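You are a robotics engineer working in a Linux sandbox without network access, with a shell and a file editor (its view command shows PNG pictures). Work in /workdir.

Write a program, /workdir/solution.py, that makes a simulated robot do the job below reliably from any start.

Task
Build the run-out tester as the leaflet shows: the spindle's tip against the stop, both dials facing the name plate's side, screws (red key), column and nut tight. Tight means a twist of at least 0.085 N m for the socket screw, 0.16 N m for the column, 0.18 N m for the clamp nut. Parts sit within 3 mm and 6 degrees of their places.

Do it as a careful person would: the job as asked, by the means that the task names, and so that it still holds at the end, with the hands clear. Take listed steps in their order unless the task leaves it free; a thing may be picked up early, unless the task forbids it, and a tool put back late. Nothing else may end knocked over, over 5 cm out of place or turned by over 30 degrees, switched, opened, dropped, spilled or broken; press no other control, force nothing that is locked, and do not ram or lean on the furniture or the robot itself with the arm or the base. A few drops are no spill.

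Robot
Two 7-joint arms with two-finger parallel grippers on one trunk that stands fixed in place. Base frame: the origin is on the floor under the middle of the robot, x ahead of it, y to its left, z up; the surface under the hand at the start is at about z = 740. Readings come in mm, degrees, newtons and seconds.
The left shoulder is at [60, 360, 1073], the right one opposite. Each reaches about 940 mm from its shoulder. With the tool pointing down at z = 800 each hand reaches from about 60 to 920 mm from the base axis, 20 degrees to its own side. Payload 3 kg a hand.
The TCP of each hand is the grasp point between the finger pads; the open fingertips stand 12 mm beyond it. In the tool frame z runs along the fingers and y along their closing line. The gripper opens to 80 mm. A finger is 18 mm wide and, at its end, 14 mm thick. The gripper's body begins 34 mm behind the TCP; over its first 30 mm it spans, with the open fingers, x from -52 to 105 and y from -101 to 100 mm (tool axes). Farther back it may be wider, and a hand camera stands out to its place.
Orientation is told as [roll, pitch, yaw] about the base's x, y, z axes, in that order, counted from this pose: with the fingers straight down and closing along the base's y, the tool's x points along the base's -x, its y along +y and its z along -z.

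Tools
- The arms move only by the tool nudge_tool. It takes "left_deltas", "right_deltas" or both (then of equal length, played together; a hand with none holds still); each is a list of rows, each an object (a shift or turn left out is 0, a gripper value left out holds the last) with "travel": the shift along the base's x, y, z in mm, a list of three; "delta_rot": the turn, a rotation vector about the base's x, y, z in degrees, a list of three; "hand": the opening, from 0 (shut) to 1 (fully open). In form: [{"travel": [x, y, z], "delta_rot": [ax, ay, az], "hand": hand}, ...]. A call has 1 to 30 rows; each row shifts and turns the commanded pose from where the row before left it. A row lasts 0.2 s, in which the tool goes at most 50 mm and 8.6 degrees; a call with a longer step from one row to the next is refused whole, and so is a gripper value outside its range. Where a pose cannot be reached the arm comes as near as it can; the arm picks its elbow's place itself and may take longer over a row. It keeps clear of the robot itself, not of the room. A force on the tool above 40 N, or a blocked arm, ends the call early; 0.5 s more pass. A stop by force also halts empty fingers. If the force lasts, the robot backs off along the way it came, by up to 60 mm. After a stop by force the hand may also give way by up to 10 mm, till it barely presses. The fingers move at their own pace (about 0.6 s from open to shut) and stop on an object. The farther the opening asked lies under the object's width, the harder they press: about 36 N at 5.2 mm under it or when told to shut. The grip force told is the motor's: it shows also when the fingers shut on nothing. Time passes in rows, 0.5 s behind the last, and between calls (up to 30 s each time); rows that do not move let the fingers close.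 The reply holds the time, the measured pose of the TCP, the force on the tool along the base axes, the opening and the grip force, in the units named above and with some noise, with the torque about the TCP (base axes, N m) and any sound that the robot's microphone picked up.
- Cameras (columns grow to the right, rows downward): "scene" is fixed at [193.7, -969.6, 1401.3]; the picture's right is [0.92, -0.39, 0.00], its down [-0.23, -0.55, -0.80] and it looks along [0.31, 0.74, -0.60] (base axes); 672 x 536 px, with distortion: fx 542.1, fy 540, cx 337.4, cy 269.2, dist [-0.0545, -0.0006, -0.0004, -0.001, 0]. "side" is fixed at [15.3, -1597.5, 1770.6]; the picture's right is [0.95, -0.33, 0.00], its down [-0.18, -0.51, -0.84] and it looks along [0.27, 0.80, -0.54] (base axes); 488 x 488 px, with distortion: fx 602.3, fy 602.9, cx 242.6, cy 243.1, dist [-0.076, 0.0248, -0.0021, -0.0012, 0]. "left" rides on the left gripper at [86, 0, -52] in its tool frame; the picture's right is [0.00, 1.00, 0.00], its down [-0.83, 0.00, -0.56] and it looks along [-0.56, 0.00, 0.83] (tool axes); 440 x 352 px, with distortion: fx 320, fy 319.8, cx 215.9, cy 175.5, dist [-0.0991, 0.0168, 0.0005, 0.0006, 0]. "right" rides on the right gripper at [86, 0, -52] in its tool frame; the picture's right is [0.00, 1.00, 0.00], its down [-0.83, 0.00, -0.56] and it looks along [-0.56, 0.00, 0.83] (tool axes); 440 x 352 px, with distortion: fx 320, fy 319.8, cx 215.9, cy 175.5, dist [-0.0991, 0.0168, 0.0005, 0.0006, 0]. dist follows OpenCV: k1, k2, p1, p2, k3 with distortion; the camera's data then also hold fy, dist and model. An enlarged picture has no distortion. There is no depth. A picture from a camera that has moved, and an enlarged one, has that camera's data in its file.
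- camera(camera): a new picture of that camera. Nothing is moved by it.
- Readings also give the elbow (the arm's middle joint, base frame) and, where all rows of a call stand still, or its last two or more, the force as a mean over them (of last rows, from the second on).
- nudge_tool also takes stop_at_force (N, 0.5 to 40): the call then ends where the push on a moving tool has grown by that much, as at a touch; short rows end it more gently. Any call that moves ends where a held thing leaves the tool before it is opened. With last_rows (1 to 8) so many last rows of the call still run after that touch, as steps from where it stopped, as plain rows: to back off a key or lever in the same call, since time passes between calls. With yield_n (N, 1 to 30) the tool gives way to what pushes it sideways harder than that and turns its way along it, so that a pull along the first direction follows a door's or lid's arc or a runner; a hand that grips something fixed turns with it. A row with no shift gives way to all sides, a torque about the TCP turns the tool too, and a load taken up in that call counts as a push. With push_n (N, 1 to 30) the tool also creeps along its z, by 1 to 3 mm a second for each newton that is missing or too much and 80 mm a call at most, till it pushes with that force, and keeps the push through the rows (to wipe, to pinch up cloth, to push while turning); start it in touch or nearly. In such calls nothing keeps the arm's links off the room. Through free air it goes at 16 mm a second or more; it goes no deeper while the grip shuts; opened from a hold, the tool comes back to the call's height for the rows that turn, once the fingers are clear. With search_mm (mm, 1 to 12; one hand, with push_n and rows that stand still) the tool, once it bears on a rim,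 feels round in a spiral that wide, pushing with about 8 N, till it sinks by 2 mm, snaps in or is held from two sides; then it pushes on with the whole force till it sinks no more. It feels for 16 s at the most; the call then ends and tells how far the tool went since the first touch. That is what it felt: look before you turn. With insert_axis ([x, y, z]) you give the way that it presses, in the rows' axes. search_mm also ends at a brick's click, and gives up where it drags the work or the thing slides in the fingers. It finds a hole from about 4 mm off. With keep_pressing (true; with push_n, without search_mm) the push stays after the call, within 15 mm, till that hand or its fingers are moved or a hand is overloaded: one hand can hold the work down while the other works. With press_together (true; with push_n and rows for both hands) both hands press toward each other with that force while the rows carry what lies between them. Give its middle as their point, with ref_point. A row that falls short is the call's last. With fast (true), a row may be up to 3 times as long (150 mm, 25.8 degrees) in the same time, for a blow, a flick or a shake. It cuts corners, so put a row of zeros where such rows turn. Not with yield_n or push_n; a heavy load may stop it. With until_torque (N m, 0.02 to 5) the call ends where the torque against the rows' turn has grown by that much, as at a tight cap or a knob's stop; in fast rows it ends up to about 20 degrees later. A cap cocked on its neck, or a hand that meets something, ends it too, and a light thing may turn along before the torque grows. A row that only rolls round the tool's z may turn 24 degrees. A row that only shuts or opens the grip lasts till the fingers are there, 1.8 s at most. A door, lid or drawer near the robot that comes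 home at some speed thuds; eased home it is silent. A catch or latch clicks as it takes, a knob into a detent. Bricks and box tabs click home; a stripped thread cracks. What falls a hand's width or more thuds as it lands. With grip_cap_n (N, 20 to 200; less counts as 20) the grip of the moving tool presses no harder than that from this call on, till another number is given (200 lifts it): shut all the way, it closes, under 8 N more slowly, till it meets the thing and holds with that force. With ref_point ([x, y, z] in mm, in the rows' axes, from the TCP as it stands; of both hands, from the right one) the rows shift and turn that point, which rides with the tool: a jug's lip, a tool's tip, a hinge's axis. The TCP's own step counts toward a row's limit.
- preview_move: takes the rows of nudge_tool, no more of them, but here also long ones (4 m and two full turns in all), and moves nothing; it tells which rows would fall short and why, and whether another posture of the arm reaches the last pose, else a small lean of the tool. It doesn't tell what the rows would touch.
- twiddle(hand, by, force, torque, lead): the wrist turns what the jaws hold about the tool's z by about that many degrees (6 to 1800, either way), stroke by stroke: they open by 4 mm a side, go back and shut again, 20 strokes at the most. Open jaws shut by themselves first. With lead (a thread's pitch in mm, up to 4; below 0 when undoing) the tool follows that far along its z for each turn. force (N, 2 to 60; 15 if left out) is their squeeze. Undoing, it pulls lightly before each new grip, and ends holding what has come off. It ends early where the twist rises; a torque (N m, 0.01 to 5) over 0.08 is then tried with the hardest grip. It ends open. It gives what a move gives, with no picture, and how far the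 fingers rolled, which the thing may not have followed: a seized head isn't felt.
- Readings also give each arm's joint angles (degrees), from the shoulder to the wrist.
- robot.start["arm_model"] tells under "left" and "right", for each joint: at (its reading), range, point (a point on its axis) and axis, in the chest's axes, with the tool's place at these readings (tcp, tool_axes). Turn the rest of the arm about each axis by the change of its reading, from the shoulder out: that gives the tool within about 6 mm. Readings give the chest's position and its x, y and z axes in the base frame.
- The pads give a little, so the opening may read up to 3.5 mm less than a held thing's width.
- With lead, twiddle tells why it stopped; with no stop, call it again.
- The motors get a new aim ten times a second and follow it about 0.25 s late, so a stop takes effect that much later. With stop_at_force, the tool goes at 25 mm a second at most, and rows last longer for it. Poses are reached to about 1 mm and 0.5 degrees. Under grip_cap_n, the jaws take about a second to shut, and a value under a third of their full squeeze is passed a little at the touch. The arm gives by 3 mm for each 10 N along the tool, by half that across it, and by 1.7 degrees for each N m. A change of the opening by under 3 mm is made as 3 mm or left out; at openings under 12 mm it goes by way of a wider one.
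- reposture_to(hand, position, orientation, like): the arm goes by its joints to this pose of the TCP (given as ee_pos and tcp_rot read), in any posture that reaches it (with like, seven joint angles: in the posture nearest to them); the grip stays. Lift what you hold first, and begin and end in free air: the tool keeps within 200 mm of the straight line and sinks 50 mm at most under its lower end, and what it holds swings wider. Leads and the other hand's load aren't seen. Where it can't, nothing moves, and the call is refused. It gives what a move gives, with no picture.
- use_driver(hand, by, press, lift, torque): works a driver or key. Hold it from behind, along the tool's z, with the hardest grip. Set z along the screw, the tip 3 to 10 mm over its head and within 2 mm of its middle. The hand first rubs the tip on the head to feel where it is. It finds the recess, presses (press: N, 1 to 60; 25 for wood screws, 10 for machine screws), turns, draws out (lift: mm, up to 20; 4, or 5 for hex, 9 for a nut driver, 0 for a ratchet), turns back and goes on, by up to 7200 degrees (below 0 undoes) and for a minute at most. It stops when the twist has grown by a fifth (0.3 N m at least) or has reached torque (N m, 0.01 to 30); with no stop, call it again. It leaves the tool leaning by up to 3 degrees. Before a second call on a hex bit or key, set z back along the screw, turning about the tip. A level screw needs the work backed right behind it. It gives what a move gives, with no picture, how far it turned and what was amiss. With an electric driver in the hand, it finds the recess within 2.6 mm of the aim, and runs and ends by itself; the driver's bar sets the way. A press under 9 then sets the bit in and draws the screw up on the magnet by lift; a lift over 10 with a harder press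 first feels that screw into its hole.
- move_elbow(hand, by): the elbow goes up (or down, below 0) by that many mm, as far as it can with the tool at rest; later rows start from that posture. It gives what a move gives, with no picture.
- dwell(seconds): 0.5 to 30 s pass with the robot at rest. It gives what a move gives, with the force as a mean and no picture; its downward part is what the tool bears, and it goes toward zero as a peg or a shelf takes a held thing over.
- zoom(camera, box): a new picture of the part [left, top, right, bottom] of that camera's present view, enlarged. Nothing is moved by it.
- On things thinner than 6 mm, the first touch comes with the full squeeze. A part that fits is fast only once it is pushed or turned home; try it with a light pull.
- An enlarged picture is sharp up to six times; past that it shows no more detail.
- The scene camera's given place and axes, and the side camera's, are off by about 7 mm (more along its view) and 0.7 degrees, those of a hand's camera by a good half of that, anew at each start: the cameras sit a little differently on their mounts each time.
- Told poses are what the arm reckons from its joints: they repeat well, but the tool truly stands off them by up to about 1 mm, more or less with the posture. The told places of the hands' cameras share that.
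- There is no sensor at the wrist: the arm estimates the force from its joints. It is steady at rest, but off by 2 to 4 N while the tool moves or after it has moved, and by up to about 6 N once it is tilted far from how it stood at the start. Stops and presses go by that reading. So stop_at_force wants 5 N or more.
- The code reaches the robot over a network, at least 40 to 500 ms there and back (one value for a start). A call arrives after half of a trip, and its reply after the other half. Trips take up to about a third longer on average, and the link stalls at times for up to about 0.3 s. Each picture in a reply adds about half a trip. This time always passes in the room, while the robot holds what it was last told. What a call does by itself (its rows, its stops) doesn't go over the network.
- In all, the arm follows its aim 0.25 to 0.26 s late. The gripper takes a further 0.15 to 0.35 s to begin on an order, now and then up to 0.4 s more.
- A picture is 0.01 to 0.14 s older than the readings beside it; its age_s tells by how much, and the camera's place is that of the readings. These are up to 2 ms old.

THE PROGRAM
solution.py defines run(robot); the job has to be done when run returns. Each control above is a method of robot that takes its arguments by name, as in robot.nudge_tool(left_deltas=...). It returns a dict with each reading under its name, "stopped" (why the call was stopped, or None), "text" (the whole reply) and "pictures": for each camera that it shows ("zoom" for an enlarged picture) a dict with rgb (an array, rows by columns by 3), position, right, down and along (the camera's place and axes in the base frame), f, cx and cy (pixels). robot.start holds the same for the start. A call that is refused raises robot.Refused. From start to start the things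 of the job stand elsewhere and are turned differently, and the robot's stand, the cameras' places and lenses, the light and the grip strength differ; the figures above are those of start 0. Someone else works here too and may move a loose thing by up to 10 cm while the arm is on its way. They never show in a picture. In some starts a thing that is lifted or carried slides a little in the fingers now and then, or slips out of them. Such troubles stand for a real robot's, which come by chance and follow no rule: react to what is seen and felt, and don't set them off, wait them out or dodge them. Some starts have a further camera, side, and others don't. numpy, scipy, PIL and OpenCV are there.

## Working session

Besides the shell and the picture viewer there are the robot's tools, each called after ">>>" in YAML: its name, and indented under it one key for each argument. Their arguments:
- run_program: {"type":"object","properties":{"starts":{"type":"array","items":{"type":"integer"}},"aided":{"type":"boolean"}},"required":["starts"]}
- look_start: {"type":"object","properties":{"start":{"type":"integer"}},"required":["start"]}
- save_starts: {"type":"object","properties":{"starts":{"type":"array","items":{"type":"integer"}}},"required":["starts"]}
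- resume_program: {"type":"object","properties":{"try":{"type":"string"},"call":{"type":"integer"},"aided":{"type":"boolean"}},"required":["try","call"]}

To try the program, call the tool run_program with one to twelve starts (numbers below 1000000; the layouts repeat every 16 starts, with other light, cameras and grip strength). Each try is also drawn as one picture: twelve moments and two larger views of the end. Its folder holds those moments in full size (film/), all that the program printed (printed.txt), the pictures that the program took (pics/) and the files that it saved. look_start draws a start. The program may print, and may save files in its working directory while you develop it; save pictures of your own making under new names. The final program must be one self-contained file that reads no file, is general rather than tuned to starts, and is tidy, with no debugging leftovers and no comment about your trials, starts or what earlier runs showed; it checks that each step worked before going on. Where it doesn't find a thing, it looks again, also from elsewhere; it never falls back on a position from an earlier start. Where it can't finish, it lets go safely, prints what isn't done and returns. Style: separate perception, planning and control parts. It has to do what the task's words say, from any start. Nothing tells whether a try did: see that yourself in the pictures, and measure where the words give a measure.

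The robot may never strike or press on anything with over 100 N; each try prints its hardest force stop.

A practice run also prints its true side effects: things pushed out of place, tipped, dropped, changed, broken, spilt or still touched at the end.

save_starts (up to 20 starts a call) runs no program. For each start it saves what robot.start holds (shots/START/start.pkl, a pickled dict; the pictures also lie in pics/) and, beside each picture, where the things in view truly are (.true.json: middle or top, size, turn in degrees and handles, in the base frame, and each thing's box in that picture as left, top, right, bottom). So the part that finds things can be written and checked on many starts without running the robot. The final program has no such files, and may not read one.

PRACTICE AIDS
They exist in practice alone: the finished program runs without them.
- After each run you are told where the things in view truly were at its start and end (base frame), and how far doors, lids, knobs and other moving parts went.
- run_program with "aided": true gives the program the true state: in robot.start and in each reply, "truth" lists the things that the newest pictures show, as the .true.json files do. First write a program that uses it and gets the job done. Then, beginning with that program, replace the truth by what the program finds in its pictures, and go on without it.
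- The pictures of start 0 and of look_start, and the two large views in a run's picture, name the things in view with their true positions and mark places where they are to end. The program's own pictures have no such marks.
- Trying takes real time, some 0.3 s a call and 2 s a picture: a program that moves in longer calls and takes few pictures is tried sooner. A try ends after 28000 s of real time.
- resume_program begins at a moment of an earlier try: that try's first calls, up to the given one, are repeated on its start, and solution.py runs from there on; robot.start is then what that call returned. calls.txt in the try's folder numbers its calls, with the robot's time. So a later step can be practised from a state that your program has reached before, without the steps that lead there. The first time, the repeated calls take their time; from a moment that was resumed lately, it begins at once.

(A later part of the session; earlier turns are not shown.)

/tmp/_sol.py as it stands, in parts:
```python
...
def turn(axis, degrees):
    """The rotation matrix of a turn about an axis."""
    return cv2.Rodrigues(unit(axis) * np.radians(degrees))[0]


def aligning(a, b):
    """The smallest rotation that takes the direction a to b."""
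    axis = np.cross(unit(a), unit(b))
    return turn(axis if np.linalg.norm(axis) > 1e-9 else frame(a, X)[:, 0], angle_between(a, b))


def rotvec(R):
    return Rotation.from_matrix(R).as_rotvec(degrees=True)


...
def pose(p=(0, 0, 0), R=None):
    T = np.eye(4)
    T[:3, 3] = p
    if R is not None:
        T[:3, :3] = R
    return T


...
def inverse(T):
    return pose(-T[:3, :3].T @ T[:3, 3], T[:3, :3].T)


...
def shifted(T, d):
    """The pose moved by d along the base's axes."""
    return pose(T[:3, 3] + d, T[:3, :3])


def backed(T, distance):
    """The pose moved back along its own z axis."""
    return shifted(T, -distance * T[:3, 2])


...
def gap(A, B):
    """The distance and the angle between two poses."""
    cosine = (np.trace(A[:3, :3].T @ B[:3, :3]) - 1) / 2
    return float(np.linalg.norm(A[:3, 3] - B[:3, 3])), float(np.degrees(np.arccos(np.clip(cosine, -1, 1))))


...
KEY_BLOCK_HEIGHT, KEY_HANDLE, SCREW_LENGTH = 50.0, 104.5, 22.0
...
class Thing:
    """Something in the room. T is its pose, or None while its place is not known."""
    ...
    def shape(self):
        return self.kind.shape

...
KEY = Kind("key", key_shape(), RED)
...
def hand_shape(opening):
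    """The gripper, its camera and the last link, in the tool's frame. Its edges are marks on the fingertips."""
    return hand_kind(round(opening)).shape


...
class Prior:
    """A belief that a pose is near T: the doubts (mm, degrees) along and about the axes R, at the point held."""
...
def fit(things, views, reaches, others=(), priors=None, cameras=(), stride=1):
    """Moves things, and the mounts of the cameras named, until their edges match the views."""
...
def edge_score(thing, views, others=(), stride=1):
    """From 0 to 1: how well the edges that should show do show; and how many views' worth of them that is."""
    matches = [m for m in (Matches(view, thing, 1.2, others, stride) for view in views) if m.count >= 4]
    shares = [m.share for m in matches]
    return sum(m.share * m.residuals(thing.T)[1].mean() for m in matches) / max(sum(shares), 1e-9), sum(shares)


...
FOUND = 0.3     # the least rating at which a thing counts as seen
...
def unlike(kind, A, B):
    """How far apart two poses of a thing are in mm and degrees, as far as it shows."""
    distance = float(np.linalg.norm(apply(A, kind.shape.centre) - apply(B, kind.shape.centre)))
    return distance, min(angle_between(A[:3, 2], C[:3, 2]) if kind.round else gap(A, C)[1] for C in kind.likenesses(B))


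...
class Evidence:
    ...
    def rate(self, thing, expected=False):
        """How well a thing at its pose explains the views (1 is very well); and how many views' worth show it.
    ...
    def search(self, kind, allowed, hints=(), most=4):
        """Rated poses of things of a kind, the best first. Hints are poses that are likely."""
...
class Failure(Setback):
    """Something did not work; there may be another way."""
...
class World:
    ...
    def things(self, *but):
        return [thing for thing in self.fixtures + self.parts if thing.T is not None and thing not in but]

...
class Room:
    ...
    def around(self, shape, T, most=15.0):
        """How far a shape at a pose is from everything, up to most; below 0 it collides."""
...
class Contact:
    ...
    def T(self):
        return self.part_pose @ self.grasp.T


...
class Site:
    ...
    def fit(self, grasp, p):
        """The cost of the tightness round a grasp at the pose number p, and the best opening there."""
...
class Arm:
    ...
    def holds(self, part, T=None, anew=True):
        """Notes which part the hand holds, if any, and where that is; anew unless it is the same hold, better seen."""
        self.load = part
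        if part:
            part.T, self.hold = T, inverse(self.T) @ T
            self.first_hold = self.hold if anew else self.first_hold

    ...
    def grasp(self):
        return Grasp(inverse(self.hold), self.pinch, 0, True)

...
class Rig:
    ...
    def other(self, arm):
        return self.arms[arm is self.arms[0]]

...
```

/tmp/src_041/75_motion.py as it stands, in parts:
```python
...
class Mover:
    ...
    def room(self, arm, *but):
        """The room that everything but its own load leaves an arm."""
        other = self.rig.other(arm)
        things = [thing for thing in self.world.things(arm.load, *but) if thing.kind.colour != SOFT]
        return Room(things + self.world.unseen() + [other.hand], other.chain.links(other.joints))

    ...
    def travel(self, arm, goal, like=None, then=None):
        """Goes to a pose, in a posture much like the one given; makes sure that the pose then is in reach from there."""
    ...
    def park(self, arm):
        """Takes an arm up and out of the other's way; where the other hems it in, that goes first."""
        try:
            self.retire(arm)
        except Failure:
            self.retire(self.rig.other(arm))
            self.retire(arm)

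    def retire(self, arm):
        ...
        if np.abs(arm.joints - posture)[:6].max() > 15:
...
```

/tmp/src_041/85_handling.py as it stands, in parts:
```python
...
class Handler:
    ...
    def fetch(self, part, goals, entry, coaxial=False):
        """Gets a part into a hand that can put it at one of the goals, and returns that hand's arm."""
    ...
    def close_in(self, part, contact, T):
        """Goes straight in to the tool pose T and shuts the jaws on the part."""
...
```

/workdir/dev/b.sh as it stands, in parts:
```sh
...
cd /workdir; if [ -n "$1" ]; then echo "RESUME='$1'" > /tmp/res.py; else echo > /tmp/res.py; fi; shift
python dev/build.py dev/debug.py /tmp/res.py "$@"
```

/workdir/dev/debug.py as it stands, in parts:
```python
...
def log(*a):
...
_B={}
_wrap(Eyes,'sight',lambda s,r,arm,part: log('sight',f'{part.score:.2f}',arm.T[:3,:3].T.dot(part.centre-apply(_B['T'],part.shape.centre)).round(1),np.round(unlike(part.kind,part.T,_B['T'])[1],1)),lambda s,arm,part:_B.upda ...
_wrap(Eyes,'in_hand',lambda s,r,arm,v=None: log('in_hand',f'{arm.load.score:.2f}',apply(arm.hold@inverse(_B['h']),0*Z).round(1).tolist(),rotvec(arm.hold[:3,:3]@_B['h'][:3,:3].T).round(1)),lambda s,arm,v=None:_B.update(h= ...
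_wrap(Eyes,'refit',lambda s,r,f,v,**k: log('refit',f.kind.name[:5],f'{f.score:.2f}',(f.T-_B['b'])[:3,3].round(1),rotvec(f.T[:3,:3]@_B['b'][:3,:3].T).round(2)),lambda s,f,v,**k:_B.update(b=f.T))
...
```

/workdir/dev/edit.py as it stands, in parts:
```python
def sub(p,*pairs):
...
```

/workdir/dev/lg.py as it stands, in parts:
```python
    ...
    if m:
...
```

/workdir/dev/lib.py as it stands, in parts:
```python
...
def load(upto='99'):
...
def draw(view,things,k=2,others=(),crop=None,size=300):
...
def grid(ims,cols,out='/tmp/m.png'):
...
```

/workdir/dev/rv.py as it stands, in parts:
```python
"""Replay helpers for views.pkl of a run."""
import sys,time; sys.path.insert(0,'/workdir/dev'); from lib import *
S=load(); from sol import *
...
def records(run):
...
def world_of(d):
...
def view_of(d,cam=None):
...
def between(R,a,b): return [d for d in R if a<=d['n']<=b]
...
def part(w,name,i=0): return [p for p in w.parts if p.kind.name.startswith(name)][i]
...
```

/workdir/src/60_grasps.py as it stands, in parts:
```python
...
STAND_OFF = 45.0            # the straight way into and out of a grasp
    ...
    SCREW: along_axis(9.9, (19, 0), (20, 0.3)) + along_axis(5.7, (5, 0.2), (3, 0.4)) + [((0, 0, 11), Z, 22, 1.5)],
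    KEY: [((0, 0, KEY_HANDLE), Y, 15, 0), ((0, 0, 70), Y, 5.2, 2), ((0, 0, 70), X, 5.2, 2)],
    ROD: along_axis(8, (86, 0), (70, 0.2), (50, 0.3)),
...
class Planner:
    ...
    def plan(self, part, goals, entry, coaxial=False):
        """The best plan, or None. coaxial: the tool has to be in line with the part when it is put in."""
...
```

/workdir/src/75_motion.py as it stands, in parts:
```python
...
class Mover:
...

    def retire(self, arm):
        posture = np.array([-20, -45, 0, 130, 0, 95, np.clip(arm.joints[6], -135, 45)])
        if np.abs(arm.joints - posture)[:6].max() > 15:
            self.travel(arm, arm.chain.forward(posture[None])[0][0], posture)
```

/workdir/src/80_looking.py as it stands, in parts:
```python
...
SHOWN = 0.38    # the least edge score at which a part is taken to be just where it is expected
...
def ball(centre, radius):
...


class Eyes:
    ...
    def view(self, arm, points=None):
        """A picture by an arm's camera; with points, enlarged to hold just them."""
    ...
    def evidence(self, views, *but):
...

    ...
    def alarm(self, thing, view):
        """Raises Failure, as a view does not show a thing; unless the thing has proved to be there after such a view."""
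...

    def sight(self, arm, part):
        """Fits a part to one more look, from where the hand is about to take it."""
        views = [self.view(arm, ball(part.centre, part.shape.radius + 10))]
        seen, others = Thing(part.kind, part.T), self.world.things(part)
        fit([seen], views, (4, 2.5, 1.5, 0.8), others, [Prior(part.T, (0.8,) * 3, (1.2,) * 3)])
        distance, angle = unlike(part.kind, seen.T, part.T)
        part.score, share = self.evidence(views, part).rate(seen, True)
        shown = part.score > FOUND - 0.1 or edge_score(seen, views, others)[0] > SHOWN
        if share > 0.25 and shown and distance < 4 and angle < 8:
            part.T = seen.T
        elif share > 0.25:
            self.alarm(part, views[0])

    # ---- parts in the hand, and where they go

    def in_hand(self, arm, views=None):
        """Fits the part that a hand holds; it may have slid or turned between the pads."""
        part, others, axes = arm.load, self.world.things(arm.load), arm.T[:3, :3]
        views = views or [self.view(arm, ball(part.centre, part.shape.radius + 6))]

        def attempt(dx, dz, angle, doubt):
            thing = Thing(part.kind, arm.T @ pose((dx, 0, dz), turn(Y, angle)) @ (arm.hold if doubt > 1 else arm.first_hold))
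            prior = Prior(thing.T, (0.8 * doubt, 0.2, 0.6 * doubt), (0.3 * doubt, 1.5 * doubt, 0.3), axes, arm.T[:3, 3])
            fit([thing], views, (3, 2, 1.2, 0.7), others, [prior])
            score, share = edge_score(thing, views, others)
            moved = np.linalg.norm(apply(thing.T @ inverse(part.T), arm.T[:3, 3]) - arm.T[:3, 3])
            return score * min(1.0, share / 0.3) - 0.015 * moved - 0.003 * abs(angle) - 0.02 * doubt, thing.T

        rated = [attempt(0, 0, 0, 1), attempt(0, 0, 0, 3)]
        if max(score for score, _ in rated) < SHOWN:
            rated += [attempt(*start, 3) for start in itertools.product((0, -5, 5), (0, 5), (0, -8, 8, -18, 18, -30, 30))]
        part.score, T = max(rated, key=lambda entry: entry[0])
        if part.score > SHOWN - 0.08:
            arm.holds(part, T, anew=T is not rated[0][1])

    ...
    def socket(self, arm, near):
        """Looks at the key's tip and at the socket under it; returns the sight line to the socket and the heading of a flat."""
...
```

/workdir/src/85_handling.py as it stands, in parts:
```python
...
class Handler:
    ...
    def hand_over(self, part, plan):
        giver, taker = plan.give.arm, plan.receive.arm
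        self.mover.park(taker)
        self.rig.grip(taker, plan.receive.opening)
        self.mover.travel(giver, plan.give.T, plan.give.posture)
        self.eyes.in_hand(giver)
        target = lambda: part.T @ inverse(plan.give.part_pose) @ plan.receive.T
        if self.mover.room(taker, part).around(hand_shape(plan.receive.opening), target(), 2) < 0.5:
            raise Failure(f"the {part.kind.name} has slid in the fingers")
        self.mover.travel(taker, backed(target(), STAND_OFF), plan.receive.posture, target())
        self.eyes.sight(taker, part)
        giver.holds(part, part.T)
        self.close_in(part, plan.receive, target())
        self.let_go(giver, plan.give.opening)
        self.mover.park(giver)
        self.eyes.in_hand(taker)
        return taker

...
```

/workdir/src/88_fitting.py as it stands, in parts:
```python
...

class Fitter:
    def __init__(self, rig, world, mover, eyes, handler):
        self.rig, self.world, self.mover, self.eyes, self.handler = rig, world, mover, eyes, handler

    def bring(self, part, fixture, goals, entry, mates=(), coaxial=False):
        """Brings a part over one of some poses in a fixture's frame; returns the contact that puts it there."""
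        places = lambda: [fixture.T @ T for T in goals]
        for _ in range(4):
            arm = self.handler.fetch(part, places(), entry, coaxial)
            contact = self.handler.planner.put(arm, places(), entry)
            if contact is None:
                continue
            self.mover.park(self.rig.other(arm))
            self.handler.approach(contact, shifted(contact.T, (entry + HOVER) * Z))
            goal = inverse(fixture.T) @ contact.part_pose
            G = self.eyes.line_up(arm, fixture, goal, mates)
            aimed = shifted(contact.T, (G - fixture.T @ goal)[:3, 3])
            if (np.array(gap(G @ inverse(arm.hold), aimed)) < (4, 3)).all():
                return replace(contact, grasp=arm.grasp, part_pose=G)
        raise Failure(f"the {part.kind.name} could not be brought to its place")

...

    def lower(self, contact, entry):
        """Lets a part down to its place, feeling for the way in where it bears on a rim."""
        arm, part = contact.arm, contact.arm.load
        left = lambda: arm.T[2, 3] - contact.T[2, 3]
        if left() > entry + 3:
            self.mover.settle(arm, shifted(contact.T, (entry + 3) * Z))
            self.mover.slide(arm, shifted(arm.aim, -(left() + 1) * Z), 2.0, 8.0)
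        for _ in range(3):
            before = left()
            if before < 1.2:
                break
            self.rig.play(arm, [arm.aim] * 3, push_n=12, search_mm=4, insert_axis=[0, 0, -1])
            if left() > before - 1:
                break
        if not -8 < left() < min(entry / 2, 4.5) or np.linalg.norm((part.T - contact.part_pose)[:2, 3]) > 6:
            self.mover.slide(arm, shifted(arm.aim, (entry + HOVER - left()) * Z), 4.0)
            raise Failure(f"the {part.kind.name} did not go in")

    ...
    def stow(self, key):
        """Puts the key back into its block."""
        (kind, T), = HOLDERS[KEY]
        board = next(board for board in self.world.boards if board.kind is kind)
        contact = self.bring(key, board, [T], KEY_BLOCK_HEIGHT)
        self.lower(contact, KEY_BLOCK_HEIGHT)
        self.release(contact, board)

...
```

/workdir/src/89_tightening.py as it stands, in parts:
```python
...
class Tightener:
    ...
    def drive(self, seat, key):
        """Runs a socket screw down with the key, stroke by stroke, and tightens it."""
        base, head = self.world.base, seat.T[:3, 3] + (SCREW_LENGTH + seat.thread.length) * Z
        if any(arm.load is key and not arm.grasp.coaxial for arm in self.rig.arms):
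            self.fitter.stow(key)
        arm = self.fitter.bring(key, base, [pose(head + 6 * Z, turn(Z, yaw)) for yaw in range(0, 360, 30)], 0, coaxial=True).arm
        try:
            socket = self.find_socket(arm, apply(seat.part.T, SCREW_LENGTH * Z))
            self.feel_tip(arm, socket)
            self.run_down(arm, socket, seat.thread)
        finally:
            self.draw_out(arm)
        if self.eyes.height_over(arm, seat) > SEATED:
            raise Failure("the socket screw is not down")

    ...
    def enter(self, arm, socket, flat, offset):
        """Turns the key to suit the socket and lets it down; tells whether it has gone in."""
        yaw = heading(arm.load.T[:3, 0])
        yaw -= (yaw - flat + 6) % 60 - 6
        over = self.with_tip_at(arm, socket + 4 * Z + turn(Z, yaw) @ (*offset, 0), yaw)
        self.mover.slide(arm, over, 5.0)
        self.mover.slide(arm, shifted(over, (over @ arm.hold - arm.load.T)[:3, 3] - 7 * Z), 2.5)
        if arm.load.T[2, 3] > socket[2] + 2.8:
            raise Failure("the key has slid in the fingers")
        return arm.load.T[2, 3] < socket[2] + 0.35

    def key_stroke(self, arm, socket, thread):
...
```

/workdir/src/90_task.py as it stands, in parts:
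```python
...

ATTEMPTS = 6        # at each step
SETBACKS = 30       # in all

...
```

```bash
cd /workdir && python - <<'EOF'
import sys; sys.path.insert(0,'/workdir/dev')
from edit import sub
sub('src/80_looking.py',('''    def sight(self, arm, part):
        """Fits a part to one more look, from where the hand is about to take it."""
        views = [self.view(arm, ball(part.centre, part.shape.radius + 10))]
        seen, others = Thing(part.kind, part.T), self.world.things(part)
        fit([seen], views, (4, 2.5, 1.5, 0.8), others, [Prior(part.T, (0.8,) * 3, (1.2,) * 3)])
        distance, angle = unlike(part.kind, seen.T, part.T)
        part.score, share = self.evidence(views, part).rate(seen, True)
        shown = part.score > FOUND - 0.1 or edge_score(seen, views, others)[0] > SHOWN
        if share > 0.25 and shown and distance < 4 and angle < 8:
            part.T = seen.T
        elif share > 0.25:
            self.alarm(part, views[0])
''','''    def sight(self, arm, part):
        """Fits a part to one more look, from where the hand is about to take it.

        In the other hand it may have slid along that camera's line of sight; the two cameras together tell that."""
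        giver, frame_of_view = self.rig.other(arm), ball(part.centre, part.shape.radius + 10)
        views = [self.view(arm, frame_of_view)]

        def amiss():
            seen, others = Thing(part.kind, part.T), self.world.things(part)
            fit([seen], views, (4, 2.5, 1.5, 0.8), others, [Prior(part.T, (0.8,) * 3, (1.2,) * 3)])
            distance, angle = unlike(part.kind, seen.T, part.T)
            part.score, share = self.evidence(views, part).rate(seen, True)
            shown = (part.score > FOUND - 0.1 or edge_score(seen, views, others)[0] > SHOWN) and distance < 4 and angle < 8
            part.T = seen.T if shown and share > 0.25 else part.T
            return share > 0.25 and not shown

        if amiss():
            if giver.load is part:
                self.in_hand(giver, views + [self.view(giver, frame_of_view)])
            if giver.load is not part or amiss():
                self.alarm(part, views[0])
'''))
sub('src/80_looking.py',('giver, frame_of_view =','giver, extent ='),('self.view(arm, frame_of_view)','self.view(arm, extent)'),('self.view(giver, frame_of_view)','self.view(giver, extent)'))
EOF
python dev/lg.py 041_start100 1085 1160 . x170 | grep -v "refit\|offset\|move_elbow" | head -40; python dev/rv.py 041_start100:1095:1113:dial:1
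```

```text
1090 confirm dial True 1.07 None [284.4, -131.4, 749.1] z[-0.59, -0.81, -0.0] yaw144
1090 plan dial 5.3 r w8 o20 lean15 c0.3 G[0.0, -6.0, -39.0] | l w18 o30 lean0 c0.0 G[0.0, 0.0, 12.0] | HO lean58 [540. -90. 900.]
1094 sight 0.61 [-0.3 0.7 -0.2] 0.4
1097 gripped w 6.8 missed [-0. -0.8 0.5] F [-0.1 0.1 1.6]
1099 in_hand 0.28 [-0.0, 0.0, 0.0] [0. 0. 0.]
1103 in_hand 0.22 [-0.0, 0.0, 0.0] [0. 0. 0.]
1106 ! alarm the dial is not where it was
1106 ! sight the dial is not where it was
1106 ! put the dial is not where it was
1106 ===== put dial 83min
1106 pass_on 4.0 r w8 o15 lean58 c0.0 G[-0.0, -6.0, -39.0] | l w18 o30 lean0 c0.0 G[0.0, 0.0, 12.0] | HO lean58 [540. -90. 900.]
1110 in_hand 0.22 [-0.0, 0.0, 0.0] [0. 0. 0.]
1113 alarm waived dial
1113 sight -0.13 [0. 0. 0.] 0.0
1115 l 7 {'force': 10.0} F [-2.4, 3.5, -0.1] Tz 0.32 w 30.0 z 932.3 yaw -180 :: stopped in row 5 : FORCE;
1116 ! close_in the dial was missed
1116 ! put the dial was missed
1123 r 8 {'force': 6.0} F [-1.0, 1.0, 1.8] Tz -0.01 w 6.9 z 757.4 yaw -10 :: stopped in row 8 : FORCE;
1131 shows end stop True 0.74
1134 shows dial True 0.59
1134 ===== put dial 85min
1139 confirm dial True 1.14 None [596.9, -53.3, 750.5] z[0.98, -0.18, 0.0] yaw-100
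1139 plan dial 4.7 r w8 o20 lean0 c0.0 G[0.0, -3.0, -37.0] | l w18 o30 lean0 c0.0 G[0.0, 0.0, 5.0] | HO lean52 [540. -90. 860.]
1144 sight 1.01 [ 0.2 0.3 -0.5] 1.0
1147 gripped w 6.8 missed [-0.3 -0.2 -0.5] F [-0.6 0.3 1.7]
1149 in_hand 0.18 [0.0, -0.0, 0.0] [0. 0. 0.]
1154 in_hand 0.19 [0.0, -0.0, 0.0] [0. 0. 0.]
1157 sight 1.06 [-0.2 1.7 -0.1] 1.0
1160 gripped w 18.0 missed [-0.2 -0.1 0.6] F [-0.2 1.8 0.2]
```

View /tmp/m.png

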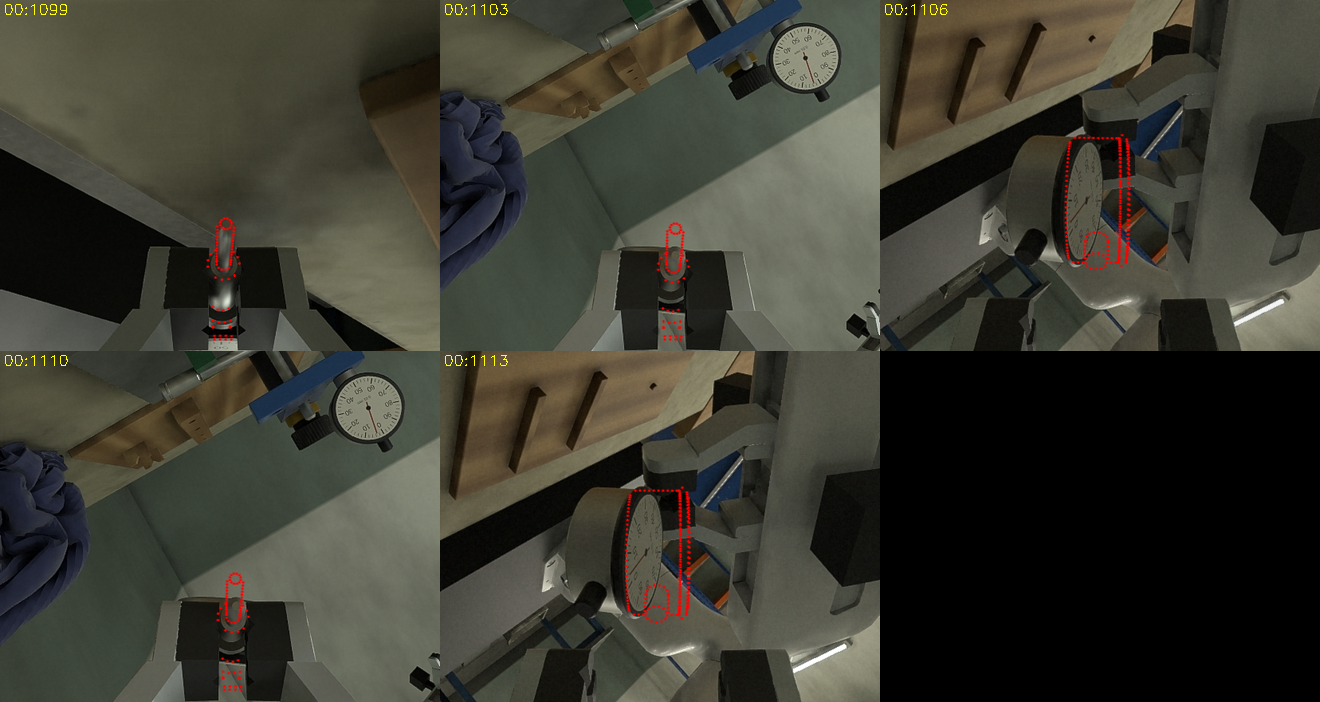

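```bash
cd /workdir && cat > /tmp/t8.py <<'EOF'
import sys,re; sys.path.insert(0,'/workdir/dev')
from rv import *
ims=[]
for run,g,t,nm in (('041_start100',1103,1106,('dial',1)),('041_start111',485,488,('key',0)),('041_start111',509,512,('key',0))):
    R=records(run); dg,dt=between(R,g,g)[0],between(R,t,t)[0]
    w=world_of(dt); vg,vt=view_of(dg),view_of(dt); p=part(w,*nm); o=w.things(p)
    AT=vg.hands[0].T; hold=inverse(AT)@p.T
    for views in ([vg,vt],[vt]):
        out=[]
        for dx,dz,ang in itertools.product((0,-5,5,-10,10),(0,5),(0,-8,8,-18,18,-30,30,-42,42)):
            th=Thing(p.kind,AT@pose((dx,0,dz),turn(Y,ang))@hold); doubt=3
            prior=Prior(th.T,(0.8*doubt,0.2 if len(views)>1 else 1,0.6*doubt),(0.3*doubt,1.5*doubt,0.3),AT[:3,:3],AT[:3,3])
            fit([th],views,(3,2,1.2,0.7),o,[prior]); D=inverse(AT)@th.T@inverse(p.T)@AT
            out.append((edge_score(th,views,o)[0],[round(edge_score(th,[v],o)[0],2) for v in (vg,vt)],(dx,dz,ang),D[:3,3].round(1),rotvec(D[:3,:3]).round(1),th))
        out.sort(key=lambda e:-e[0]); print(run,t,len(views))
        for e in out[:3]: print('  ',f'{e[0]:.2f}',*e[1:5])
        ims.append(draw(vt,[out[0][5]],1,o))
grid(ims,3)
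EOF
python /tmp/t8.py
```

```text
041_start100 1106 2
   0.40 [np.float64(0.42), np.float64(0.39)] (0, 0, 18) [-1.5 -0.2  2.7] [-2.  15.6  0.1]
   0.32 [np.float64(0.22), np.float64(0.34)] (-5, 0, 18) [-4.  -0.   1.1] [ 1.  17.5  0. ]
   0.32 [np.float64(0.19), np.float64(0.35)] (5, 5, 8) [2.7 0.3 4.2] [-2.3 10.2 -0.3]
041_start100 1106 1
   0.55 [np.float64(0.33), np.float64(0.55)] (0, 0, 18) [-1.5 -2.   3.7] [-4.4 14.8 -0.1]
   0.37 [np.float64(0.28), np.float64(0.37)] (-5, 0, 18) [-3.2 -1.   2.6] [-0.8 15.8  0.1]
   0.35 [np.float64(0.16), np.float64(0.35)] (5, 5, 8) [2.8 0.7 3.9] [-2.  10.5 -0.1]
041_start111 488 2
   0.33 [np.float64(0.37), np.float64(0.31)] (-10, 5, 0) [-10.3   0.1   6.2] [ 0.7  0.  -0.4]
   0.32 [np.float64(0.41), np.float64(0.28)] (-5, 5, 0) [-4.   0.2  4.1] [ 0.2  0.5 -0.2]
   0.31 [np.float64(0.26), np.float64(0.35)] (-10, 5, -8) [-9.5  0.2  7.7] [ 1.2 -5.7 -0.3]
041_start111 488 1
   0.38 [np.float64(0.19), np.float64(0.38)] (-5, 0, -8) [-6.6  1.1  1. ] [ 1.9 -6.4 -0.4]
   0.38 [np.float64(0.25), np.float64(0.38)] (-10, 0, -18) [-12.5   1.1   1.5] [  2.5 -12.3  -0.8]
   0.37 [np.float64(0.28), np.float64(0.37)] (-10, 0, -8) [-9.5  1.1  0.4] [ 2.  -9.2 -0.5]
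041_start111 512 2
   0.38 [np.float64(0.49), np.float64(0.35)] (-10, 5, 8) [-8.  -0.4  5. ] [ 0.2  4.8 -0. ]
   0.37 [np.float64(0.46), np.float64(0.35)] (-10, 0, 18) [-10.6  -0.2   0.3] [ 0.2 13.9  0.3]
   0.36 [np.float64(0.32), np.float64(0.39)] (-5, 5, 0) [-3.  -0.2  4.5] [ 0.4 -0.6 -0.4]
041_start111 512 1
   0.44 [np.float64(0.19), np.float64(0.44)] (-5, 0, -8) [-7.4 -0.2  1.6] [ 0.7 -5.5 -0.5]
   0.43 [np.float64(0.18), np.float64(0.43)] (-10, 5, 0) [-7.8 -0.4  6.3] [ 0.5 -3.6 -0.2]
   0.41 [np.float64(0.14), np.float64(0.41)] (-10, 0, -8) [-10.4  -0.2   1.3] [ 0.7 -8.2 -0.4]
```

View /tmp/m.png

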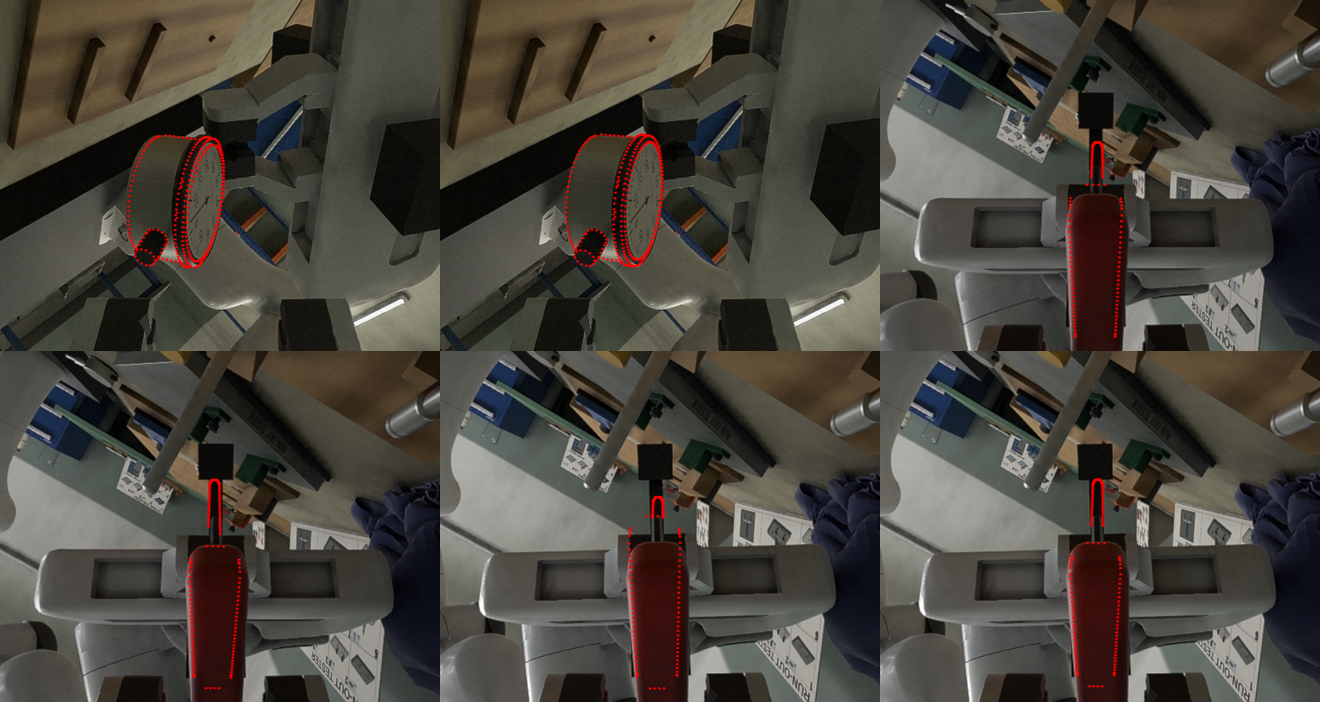

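```bash
cd /workdir && python - <<'EOF'
import sys; sys.path.insert(0,'/workdir/dev')
from edit import sub
sub('src/80_looking.py',
("self.in_hand(giver, views + [self.view(giver, extent)])","self.in_hand(giver, views + [self.view(giver, extent)], SHOWN - 0.18)"),
("def in_hand(self, arm, views=None):","def in_hand(self, arm, views=None, least=SHOWN - 0.08):"),
("        if part.score > SHOWN - 0.08:\n            arm.holds","        if part.score > least:\n            arm.holds"))
sub('dev/debug.py',("lambda s,r,arm,v=None: log('in_hand'","lambda s,r,arm,*v: log('in_hand'"),("lambda s,arm,v=None:_B.update(h=arm.hold)","lambda s,arm,*v:_B.update(h=arm.hold)"))
sub('src/60_grasps.py',("KEY: [((0, 0, KEY_HANDLE), Y, 15, 0), ((0, 0, 70), Y, 5.2, 2), ((0, 0, 70), X, 5.2, 2)],",
 "KEY: [((0, 0, KEY_HANDLE), Y, 15, 0)] + [((0, 0, 70), turn(Z, a) @ X, 5.2, 2 + abs(a) / 100) for a in (0, 60, -60)],"))
sub('src/85_handling.py',('''        giver, taker = plan.give.arm, plan.receive.arm
        self.mover.park(taker)
''','''        giver, taker = plan.give.arm, plan.receive.arm

        def target(room_needed):
            T = part.T @ inverse(plan.give.part_pose) @ plan.receive.T
            if self.mover.room(taker, part).around(hand_shape(plan.receive.opening), T, 2) < room_needed:
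                raise Failure(f"the {part.kind.name} has slid in the fingers")
            return T

        self.mover.park(taker)
'''),('''        target = lambda: part.T @ inverse(plan.give.part_pose) @ plan.receive.T
        if self.mover.room(taker, part).around(hand_shape(plan.receive.opening), target(), 2) < 0.5:
            raise Failure(f"the {part.kind.name} has slid in the fingers")
        self.mover.travel(taker, backed(target(), STAND_OFF), plan.receive.posture, target())
''','''        T = target(0.5)
        self.mover.travel(taker, backed(T, STAND_OFF), plan.receive.posture, T)
'''),("self.close_in(part, plan.receive, target())","self.close_in(part, plan.receive, target(-1.5))"))
sub('src/88_fitting.py',('''        for _ in range(4):
            arm = self.handler.fetch(''','''        for _ in range(4):
            if coaxial and any(arm.load is part and loosened(arm) for arm in self.rig.arms):
                self.stow(part)
            arm = self.handler.fetch('''),
('''class Fitter:
''','''def loosened(arm):
    """Whether a hand holds the key by its handle, and that has swivelled or slid toward the fingertips."""
    return arm.load.kind is KEY and arm.pinch > 10 and not (arm.grasp.coaxial and arm.grasp.T[2, 3] < KEY_HANDLE + 7.5)


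class Fitter:
'''),
('''    def lower(self, contact, entry):
        """Lets a part down to its place, feeling for the way in where it bears on a rim."""''','''    def lower(self, contact, entry, spare=4.5):
        """Lets a part down to its place, or to within spare of it, feeling for the way in where it bears on a rim."""'''),
("min(entry / 2, 4.5)","min(entry / 2, spare)"),
("self.lower(contact, KEY_BLOCK_HEIGHT)","self.lower(contact, KEY_BLOCK_HEIGHT, 12)"))
sub('src/89_tightening.py',('''        if any(arm.load is key and not arm.grasp.coaxial for arm in self.rig.arms):
            self.fitter.stow(key)
''',''),
('''        if arm.load.T[2, 3] > socket[2] + 2.8:
            raise Failure("the key has slid in the fingers")
        return arm.load.T[2, 3] < socket[2] + 0.35
''','''        height = arm.load.T[2, 3] - socket[2]
        if height > 3.3:
            arm.holds(arm.load, shifted(arm.load.T, -(height + 1.5) * Z))
            raise Failure("the key has slid in the fingers")
        return height < 0.35
'''))
sub('src/75_motion.py',('''    def retire(self, arm):
        posture''','''    def retire(self, arm):
        """A hand that holds something waits low over the bench if it can, so that nothing falls far."""
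        if arm.load:
            with contextlib.suppress(Failure):
                low = pose((560, 560 * arm.sign, 940), aligning(arm.T[:3, 2], -Z) @ arm.T[:3, :3])
                return self.travel(arm, low) if gap(arm.T, low)[0] > 30 else None
        posture'''))
sub('src/90_task.py',("ATTEMPTS = 6 ","ATTEMPTS = 9 "),("SETBACKS = 30","SETBACKS = 45"))
EOF
python dev/lg.py 041_start109 345 360 . x170 | grep -v "refit\|offset\|move_elbow\|key_stroke"| head; python dev/lg.py 041_start102 900 945 . x190 | grep -v "refit\|offset\|move_elbow" | head -20;  python dev/lg.py 041_start100 815 875 . x230 | grep -v "move_elbow" | head -30
```

```text
348 0.170 [ 0.03 -0.02 -0.12] 3 tip [ -3.1 0.3 104.8]
350 enter True (0, 0) z775.6 q7 -135.3 [ 0.2 0.4 -0.7] F [ 2.1 -1.3 5.1]
355 0.168 [-0.1 0.08 -0.39] 0 tip [ -2.7 0.5 104.8]
357 r 4 {} F [-0.5, -1.7, 14.4] Tz 0.02 w 14.4 z 882.8 yaw -180 ::
357 ! enter the key has slid in the fingers
358 ! finish the key has slid in the fingers
903 stroke 4 0.29 2 True Tz -0.11 0.01 F [3.0, -0.0, -2.0] w 30.7
908 height 0.0 0.61
911 ===== put dial 78min
917 confirm dial True 0.94 None [356.9, -255.5, 759.7] z[0.94, 0.23, 0.26] yaw107
917 plan dial 4.6 r w41 o48 lean46 c1.9 G[0.0, 3.0, 5.0] | r w41 o53 lean30 c1.8 G[0.0, 3.0, 5.0]
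921 sight 1.20 [-0.6 0.1 0.3] 0.7
924 ! close_in the dial was missed
924 ! put the dial was missed
924 ===== put dial 79min
930 confirm dial True 0.61 None [685.4, -302.8, 755.6] z[-0.07, -0.97, 0.22] yaw103
930 plan dial None
930 aside dial 5.4 r w49 o61 lean0 c0.0 G[8.0, 6.0, 7.0] | r w49 o61 lean0 c0.0 G[8.0, 6.0, 7.0]
935 sight 0.21 [-0.6 0.8 -0.5] 2.1
938 gripped w 46.7 missed [ 1. 0.1 -0.3] F [ 0.7 0.2 -0.3]
817 shows sleeve True 0.61
817 ===== put gauge arm 55min
820 refit gauge 0.52 [0. 0. 0.] [0. 0. 0.]
823 confirm gauge arm True 1.48 None [398.8, -187.2, 766.7] z[-0.0, -0.0, 1.0] yaw177
823 plan gauge arm 3.4 r w20 o32 lean15 c0.1 G[-29.0, -70.0, 12.0] | r w20 o32 lean15 c0.5 G[-29.0, -70.0, 12.0]
827 sight 1.39 [-0.2 -0.3 0.2] 0.2
830 gripped w 19.6 missed [ 0.2 1.3 -0.1] F [-0.6 -0.2 1.9]
832 in_hand 0.75 [-0.4, 0.2, -0.0] [-0.2 -0.2 0.5]
837 in_hand 0.67 [-0.1, -0.3, -0.3] [ 0. -0.6 -0. ]
837 refit base 0.54 [-0.5 0.5 0.5] [ 0.02 -0.08 -0.04]
837 offset [-2.93 3.64 -0. ]
840 r 19 {'force': 8.0} F [0.0, -0.4, -1.3] Tz 0.07 w 19.6 z 858.9 yaw -171 :: stopped in row 10 : FORCE;
841 r 3 {'push_n': 12, 'search_mm': 4} F [-1.0, 0.1, 5.5] Tz -0.06 w 19.6 z 856.3 yaw -175 :: the right tool went since the first touch: [0.8, -2.9, -1.9]
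842 r 3 {'push_n': 12, 'search_mm': 4} F [-1.0, -1.2, 7.1] Tz 0.01 w 19.6 z 855.3 yaw -175 :: the right tool went since the first touch: [0.3, 0.7, -1.2]
843 r 3 {'push_n': 12, 'search_mm': 4} F [1.0, -1.1, 6.3] Tz 0.23 w 19.6 z 854.1 yaw -171 :: the right tool went since the first touch: [0.3, -0.1, -1.0]
844 ! lower the gauge arm did not go in
844 ! put the gauge arm did not go in
844 ===== put gauge arm 60min
848 in_hand 0.61 [-0.6, 0.2, -0.6] [ 1.4 6.1 -0.2]
848 refit base 0.56 [-0.4 0. 0. ] [ 0.02 0. -0.02]
848 offset [-1.5 1.26 -0. ]
852 in_hand 0.67 [0.0, 0.1, 0.1] [ 0.1 0. -0.1]
852 refit base 0.54 [ 1. 0.4 -0.3] [-0.06 0.08 -0.05]
852 offset [-0.14 -0.57 -0. ]
855 lowered [0.2 0.7 0.7] [0. 0. 0.2] F [-2.8 -1.4 1.3]
859 shows gauge arm True 0.67
859 ===== put washer 61min
861 refit base 0.48 [0. 0. 0.] [0. 0. 0.]
861 refit gauge 0.57 [0. 0. 0.] [0. 0. 0.]
864 confirm washer True 1.54 None [493.9, -81.5, 744.0] z[0.0, 0.0, 1.0] yaw-43
```

```bash
cd /workdir && python dev/rv.py 041_start102:917:921 041_start102:926:930 041_start100:836:837; sed -n 920,925p runs/041_start102/calls.txt
```

```text
920 1491.6 s nudge_tool
921 1493.4 s nudge_tool
922 1494.6 s nudge_tool
923 1495.5 s nudge_tool
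924 1497.3 s reposture_to
925 1497.5 s camera
```

View /tmp/m.png

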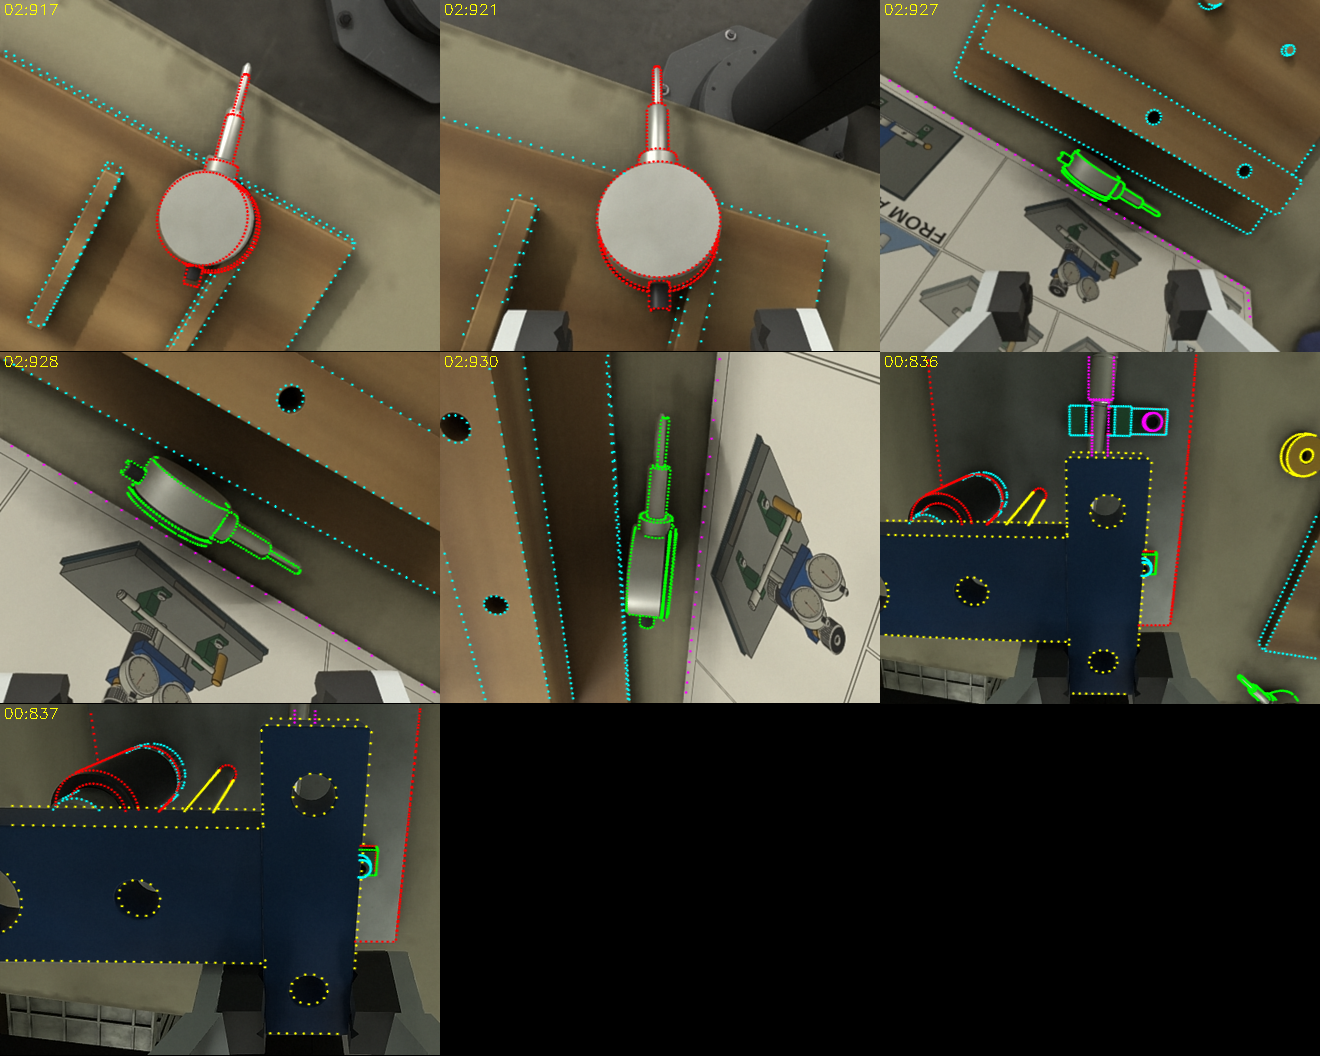

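```bash
cd /workdir && python - <<'EOF'
import glob,re,collections
D=collections.defaultdict(list)
for f in sorted(glob.glob('runs/03[5-8]_*/log.txt')+glob.glob('runs/04[01]_*/log.txt')):
    cur=None
    for l in open(f):
        m=re.search(r'===== (.*?) \d+min',l)
        if m: cur=m[1]
        m=re.search(r'\] offset \[(.*?)\]',l)
        if m:
            v=[float(x) for x in m[1].split()]; D[cur].append(round((v[0]**2+v[1]**2)**.5,1))
for k,v in D.items(): print(k,len(v),sorted(v)[len(v)//2],sorted(v)[-6:])
EOF
```

```text
put sleeve 15 1.2 [1.3, 1.3, 1.4, 1.5, 1.6, 1.9]
put gauge arm 17 0.3 [0.6, 0.6, 0.7, 1.5, 2.0, 4.7]
put washer 22 0.6 [0.9, 0.9, 1.0, 1.1, 1.3, 1.6]
put clamp nut 15 1.0 [1.1, 1.3, 1.3, 1.4, 1.5, 1.7]
put dial 27 0.8 [2.0, 2.4, 7.1, 9.4, 9.6, 9.9]
inspect  11 0.9 [0.9, 1.0, 1.1, 1.2, 1.3, 1.5]
```

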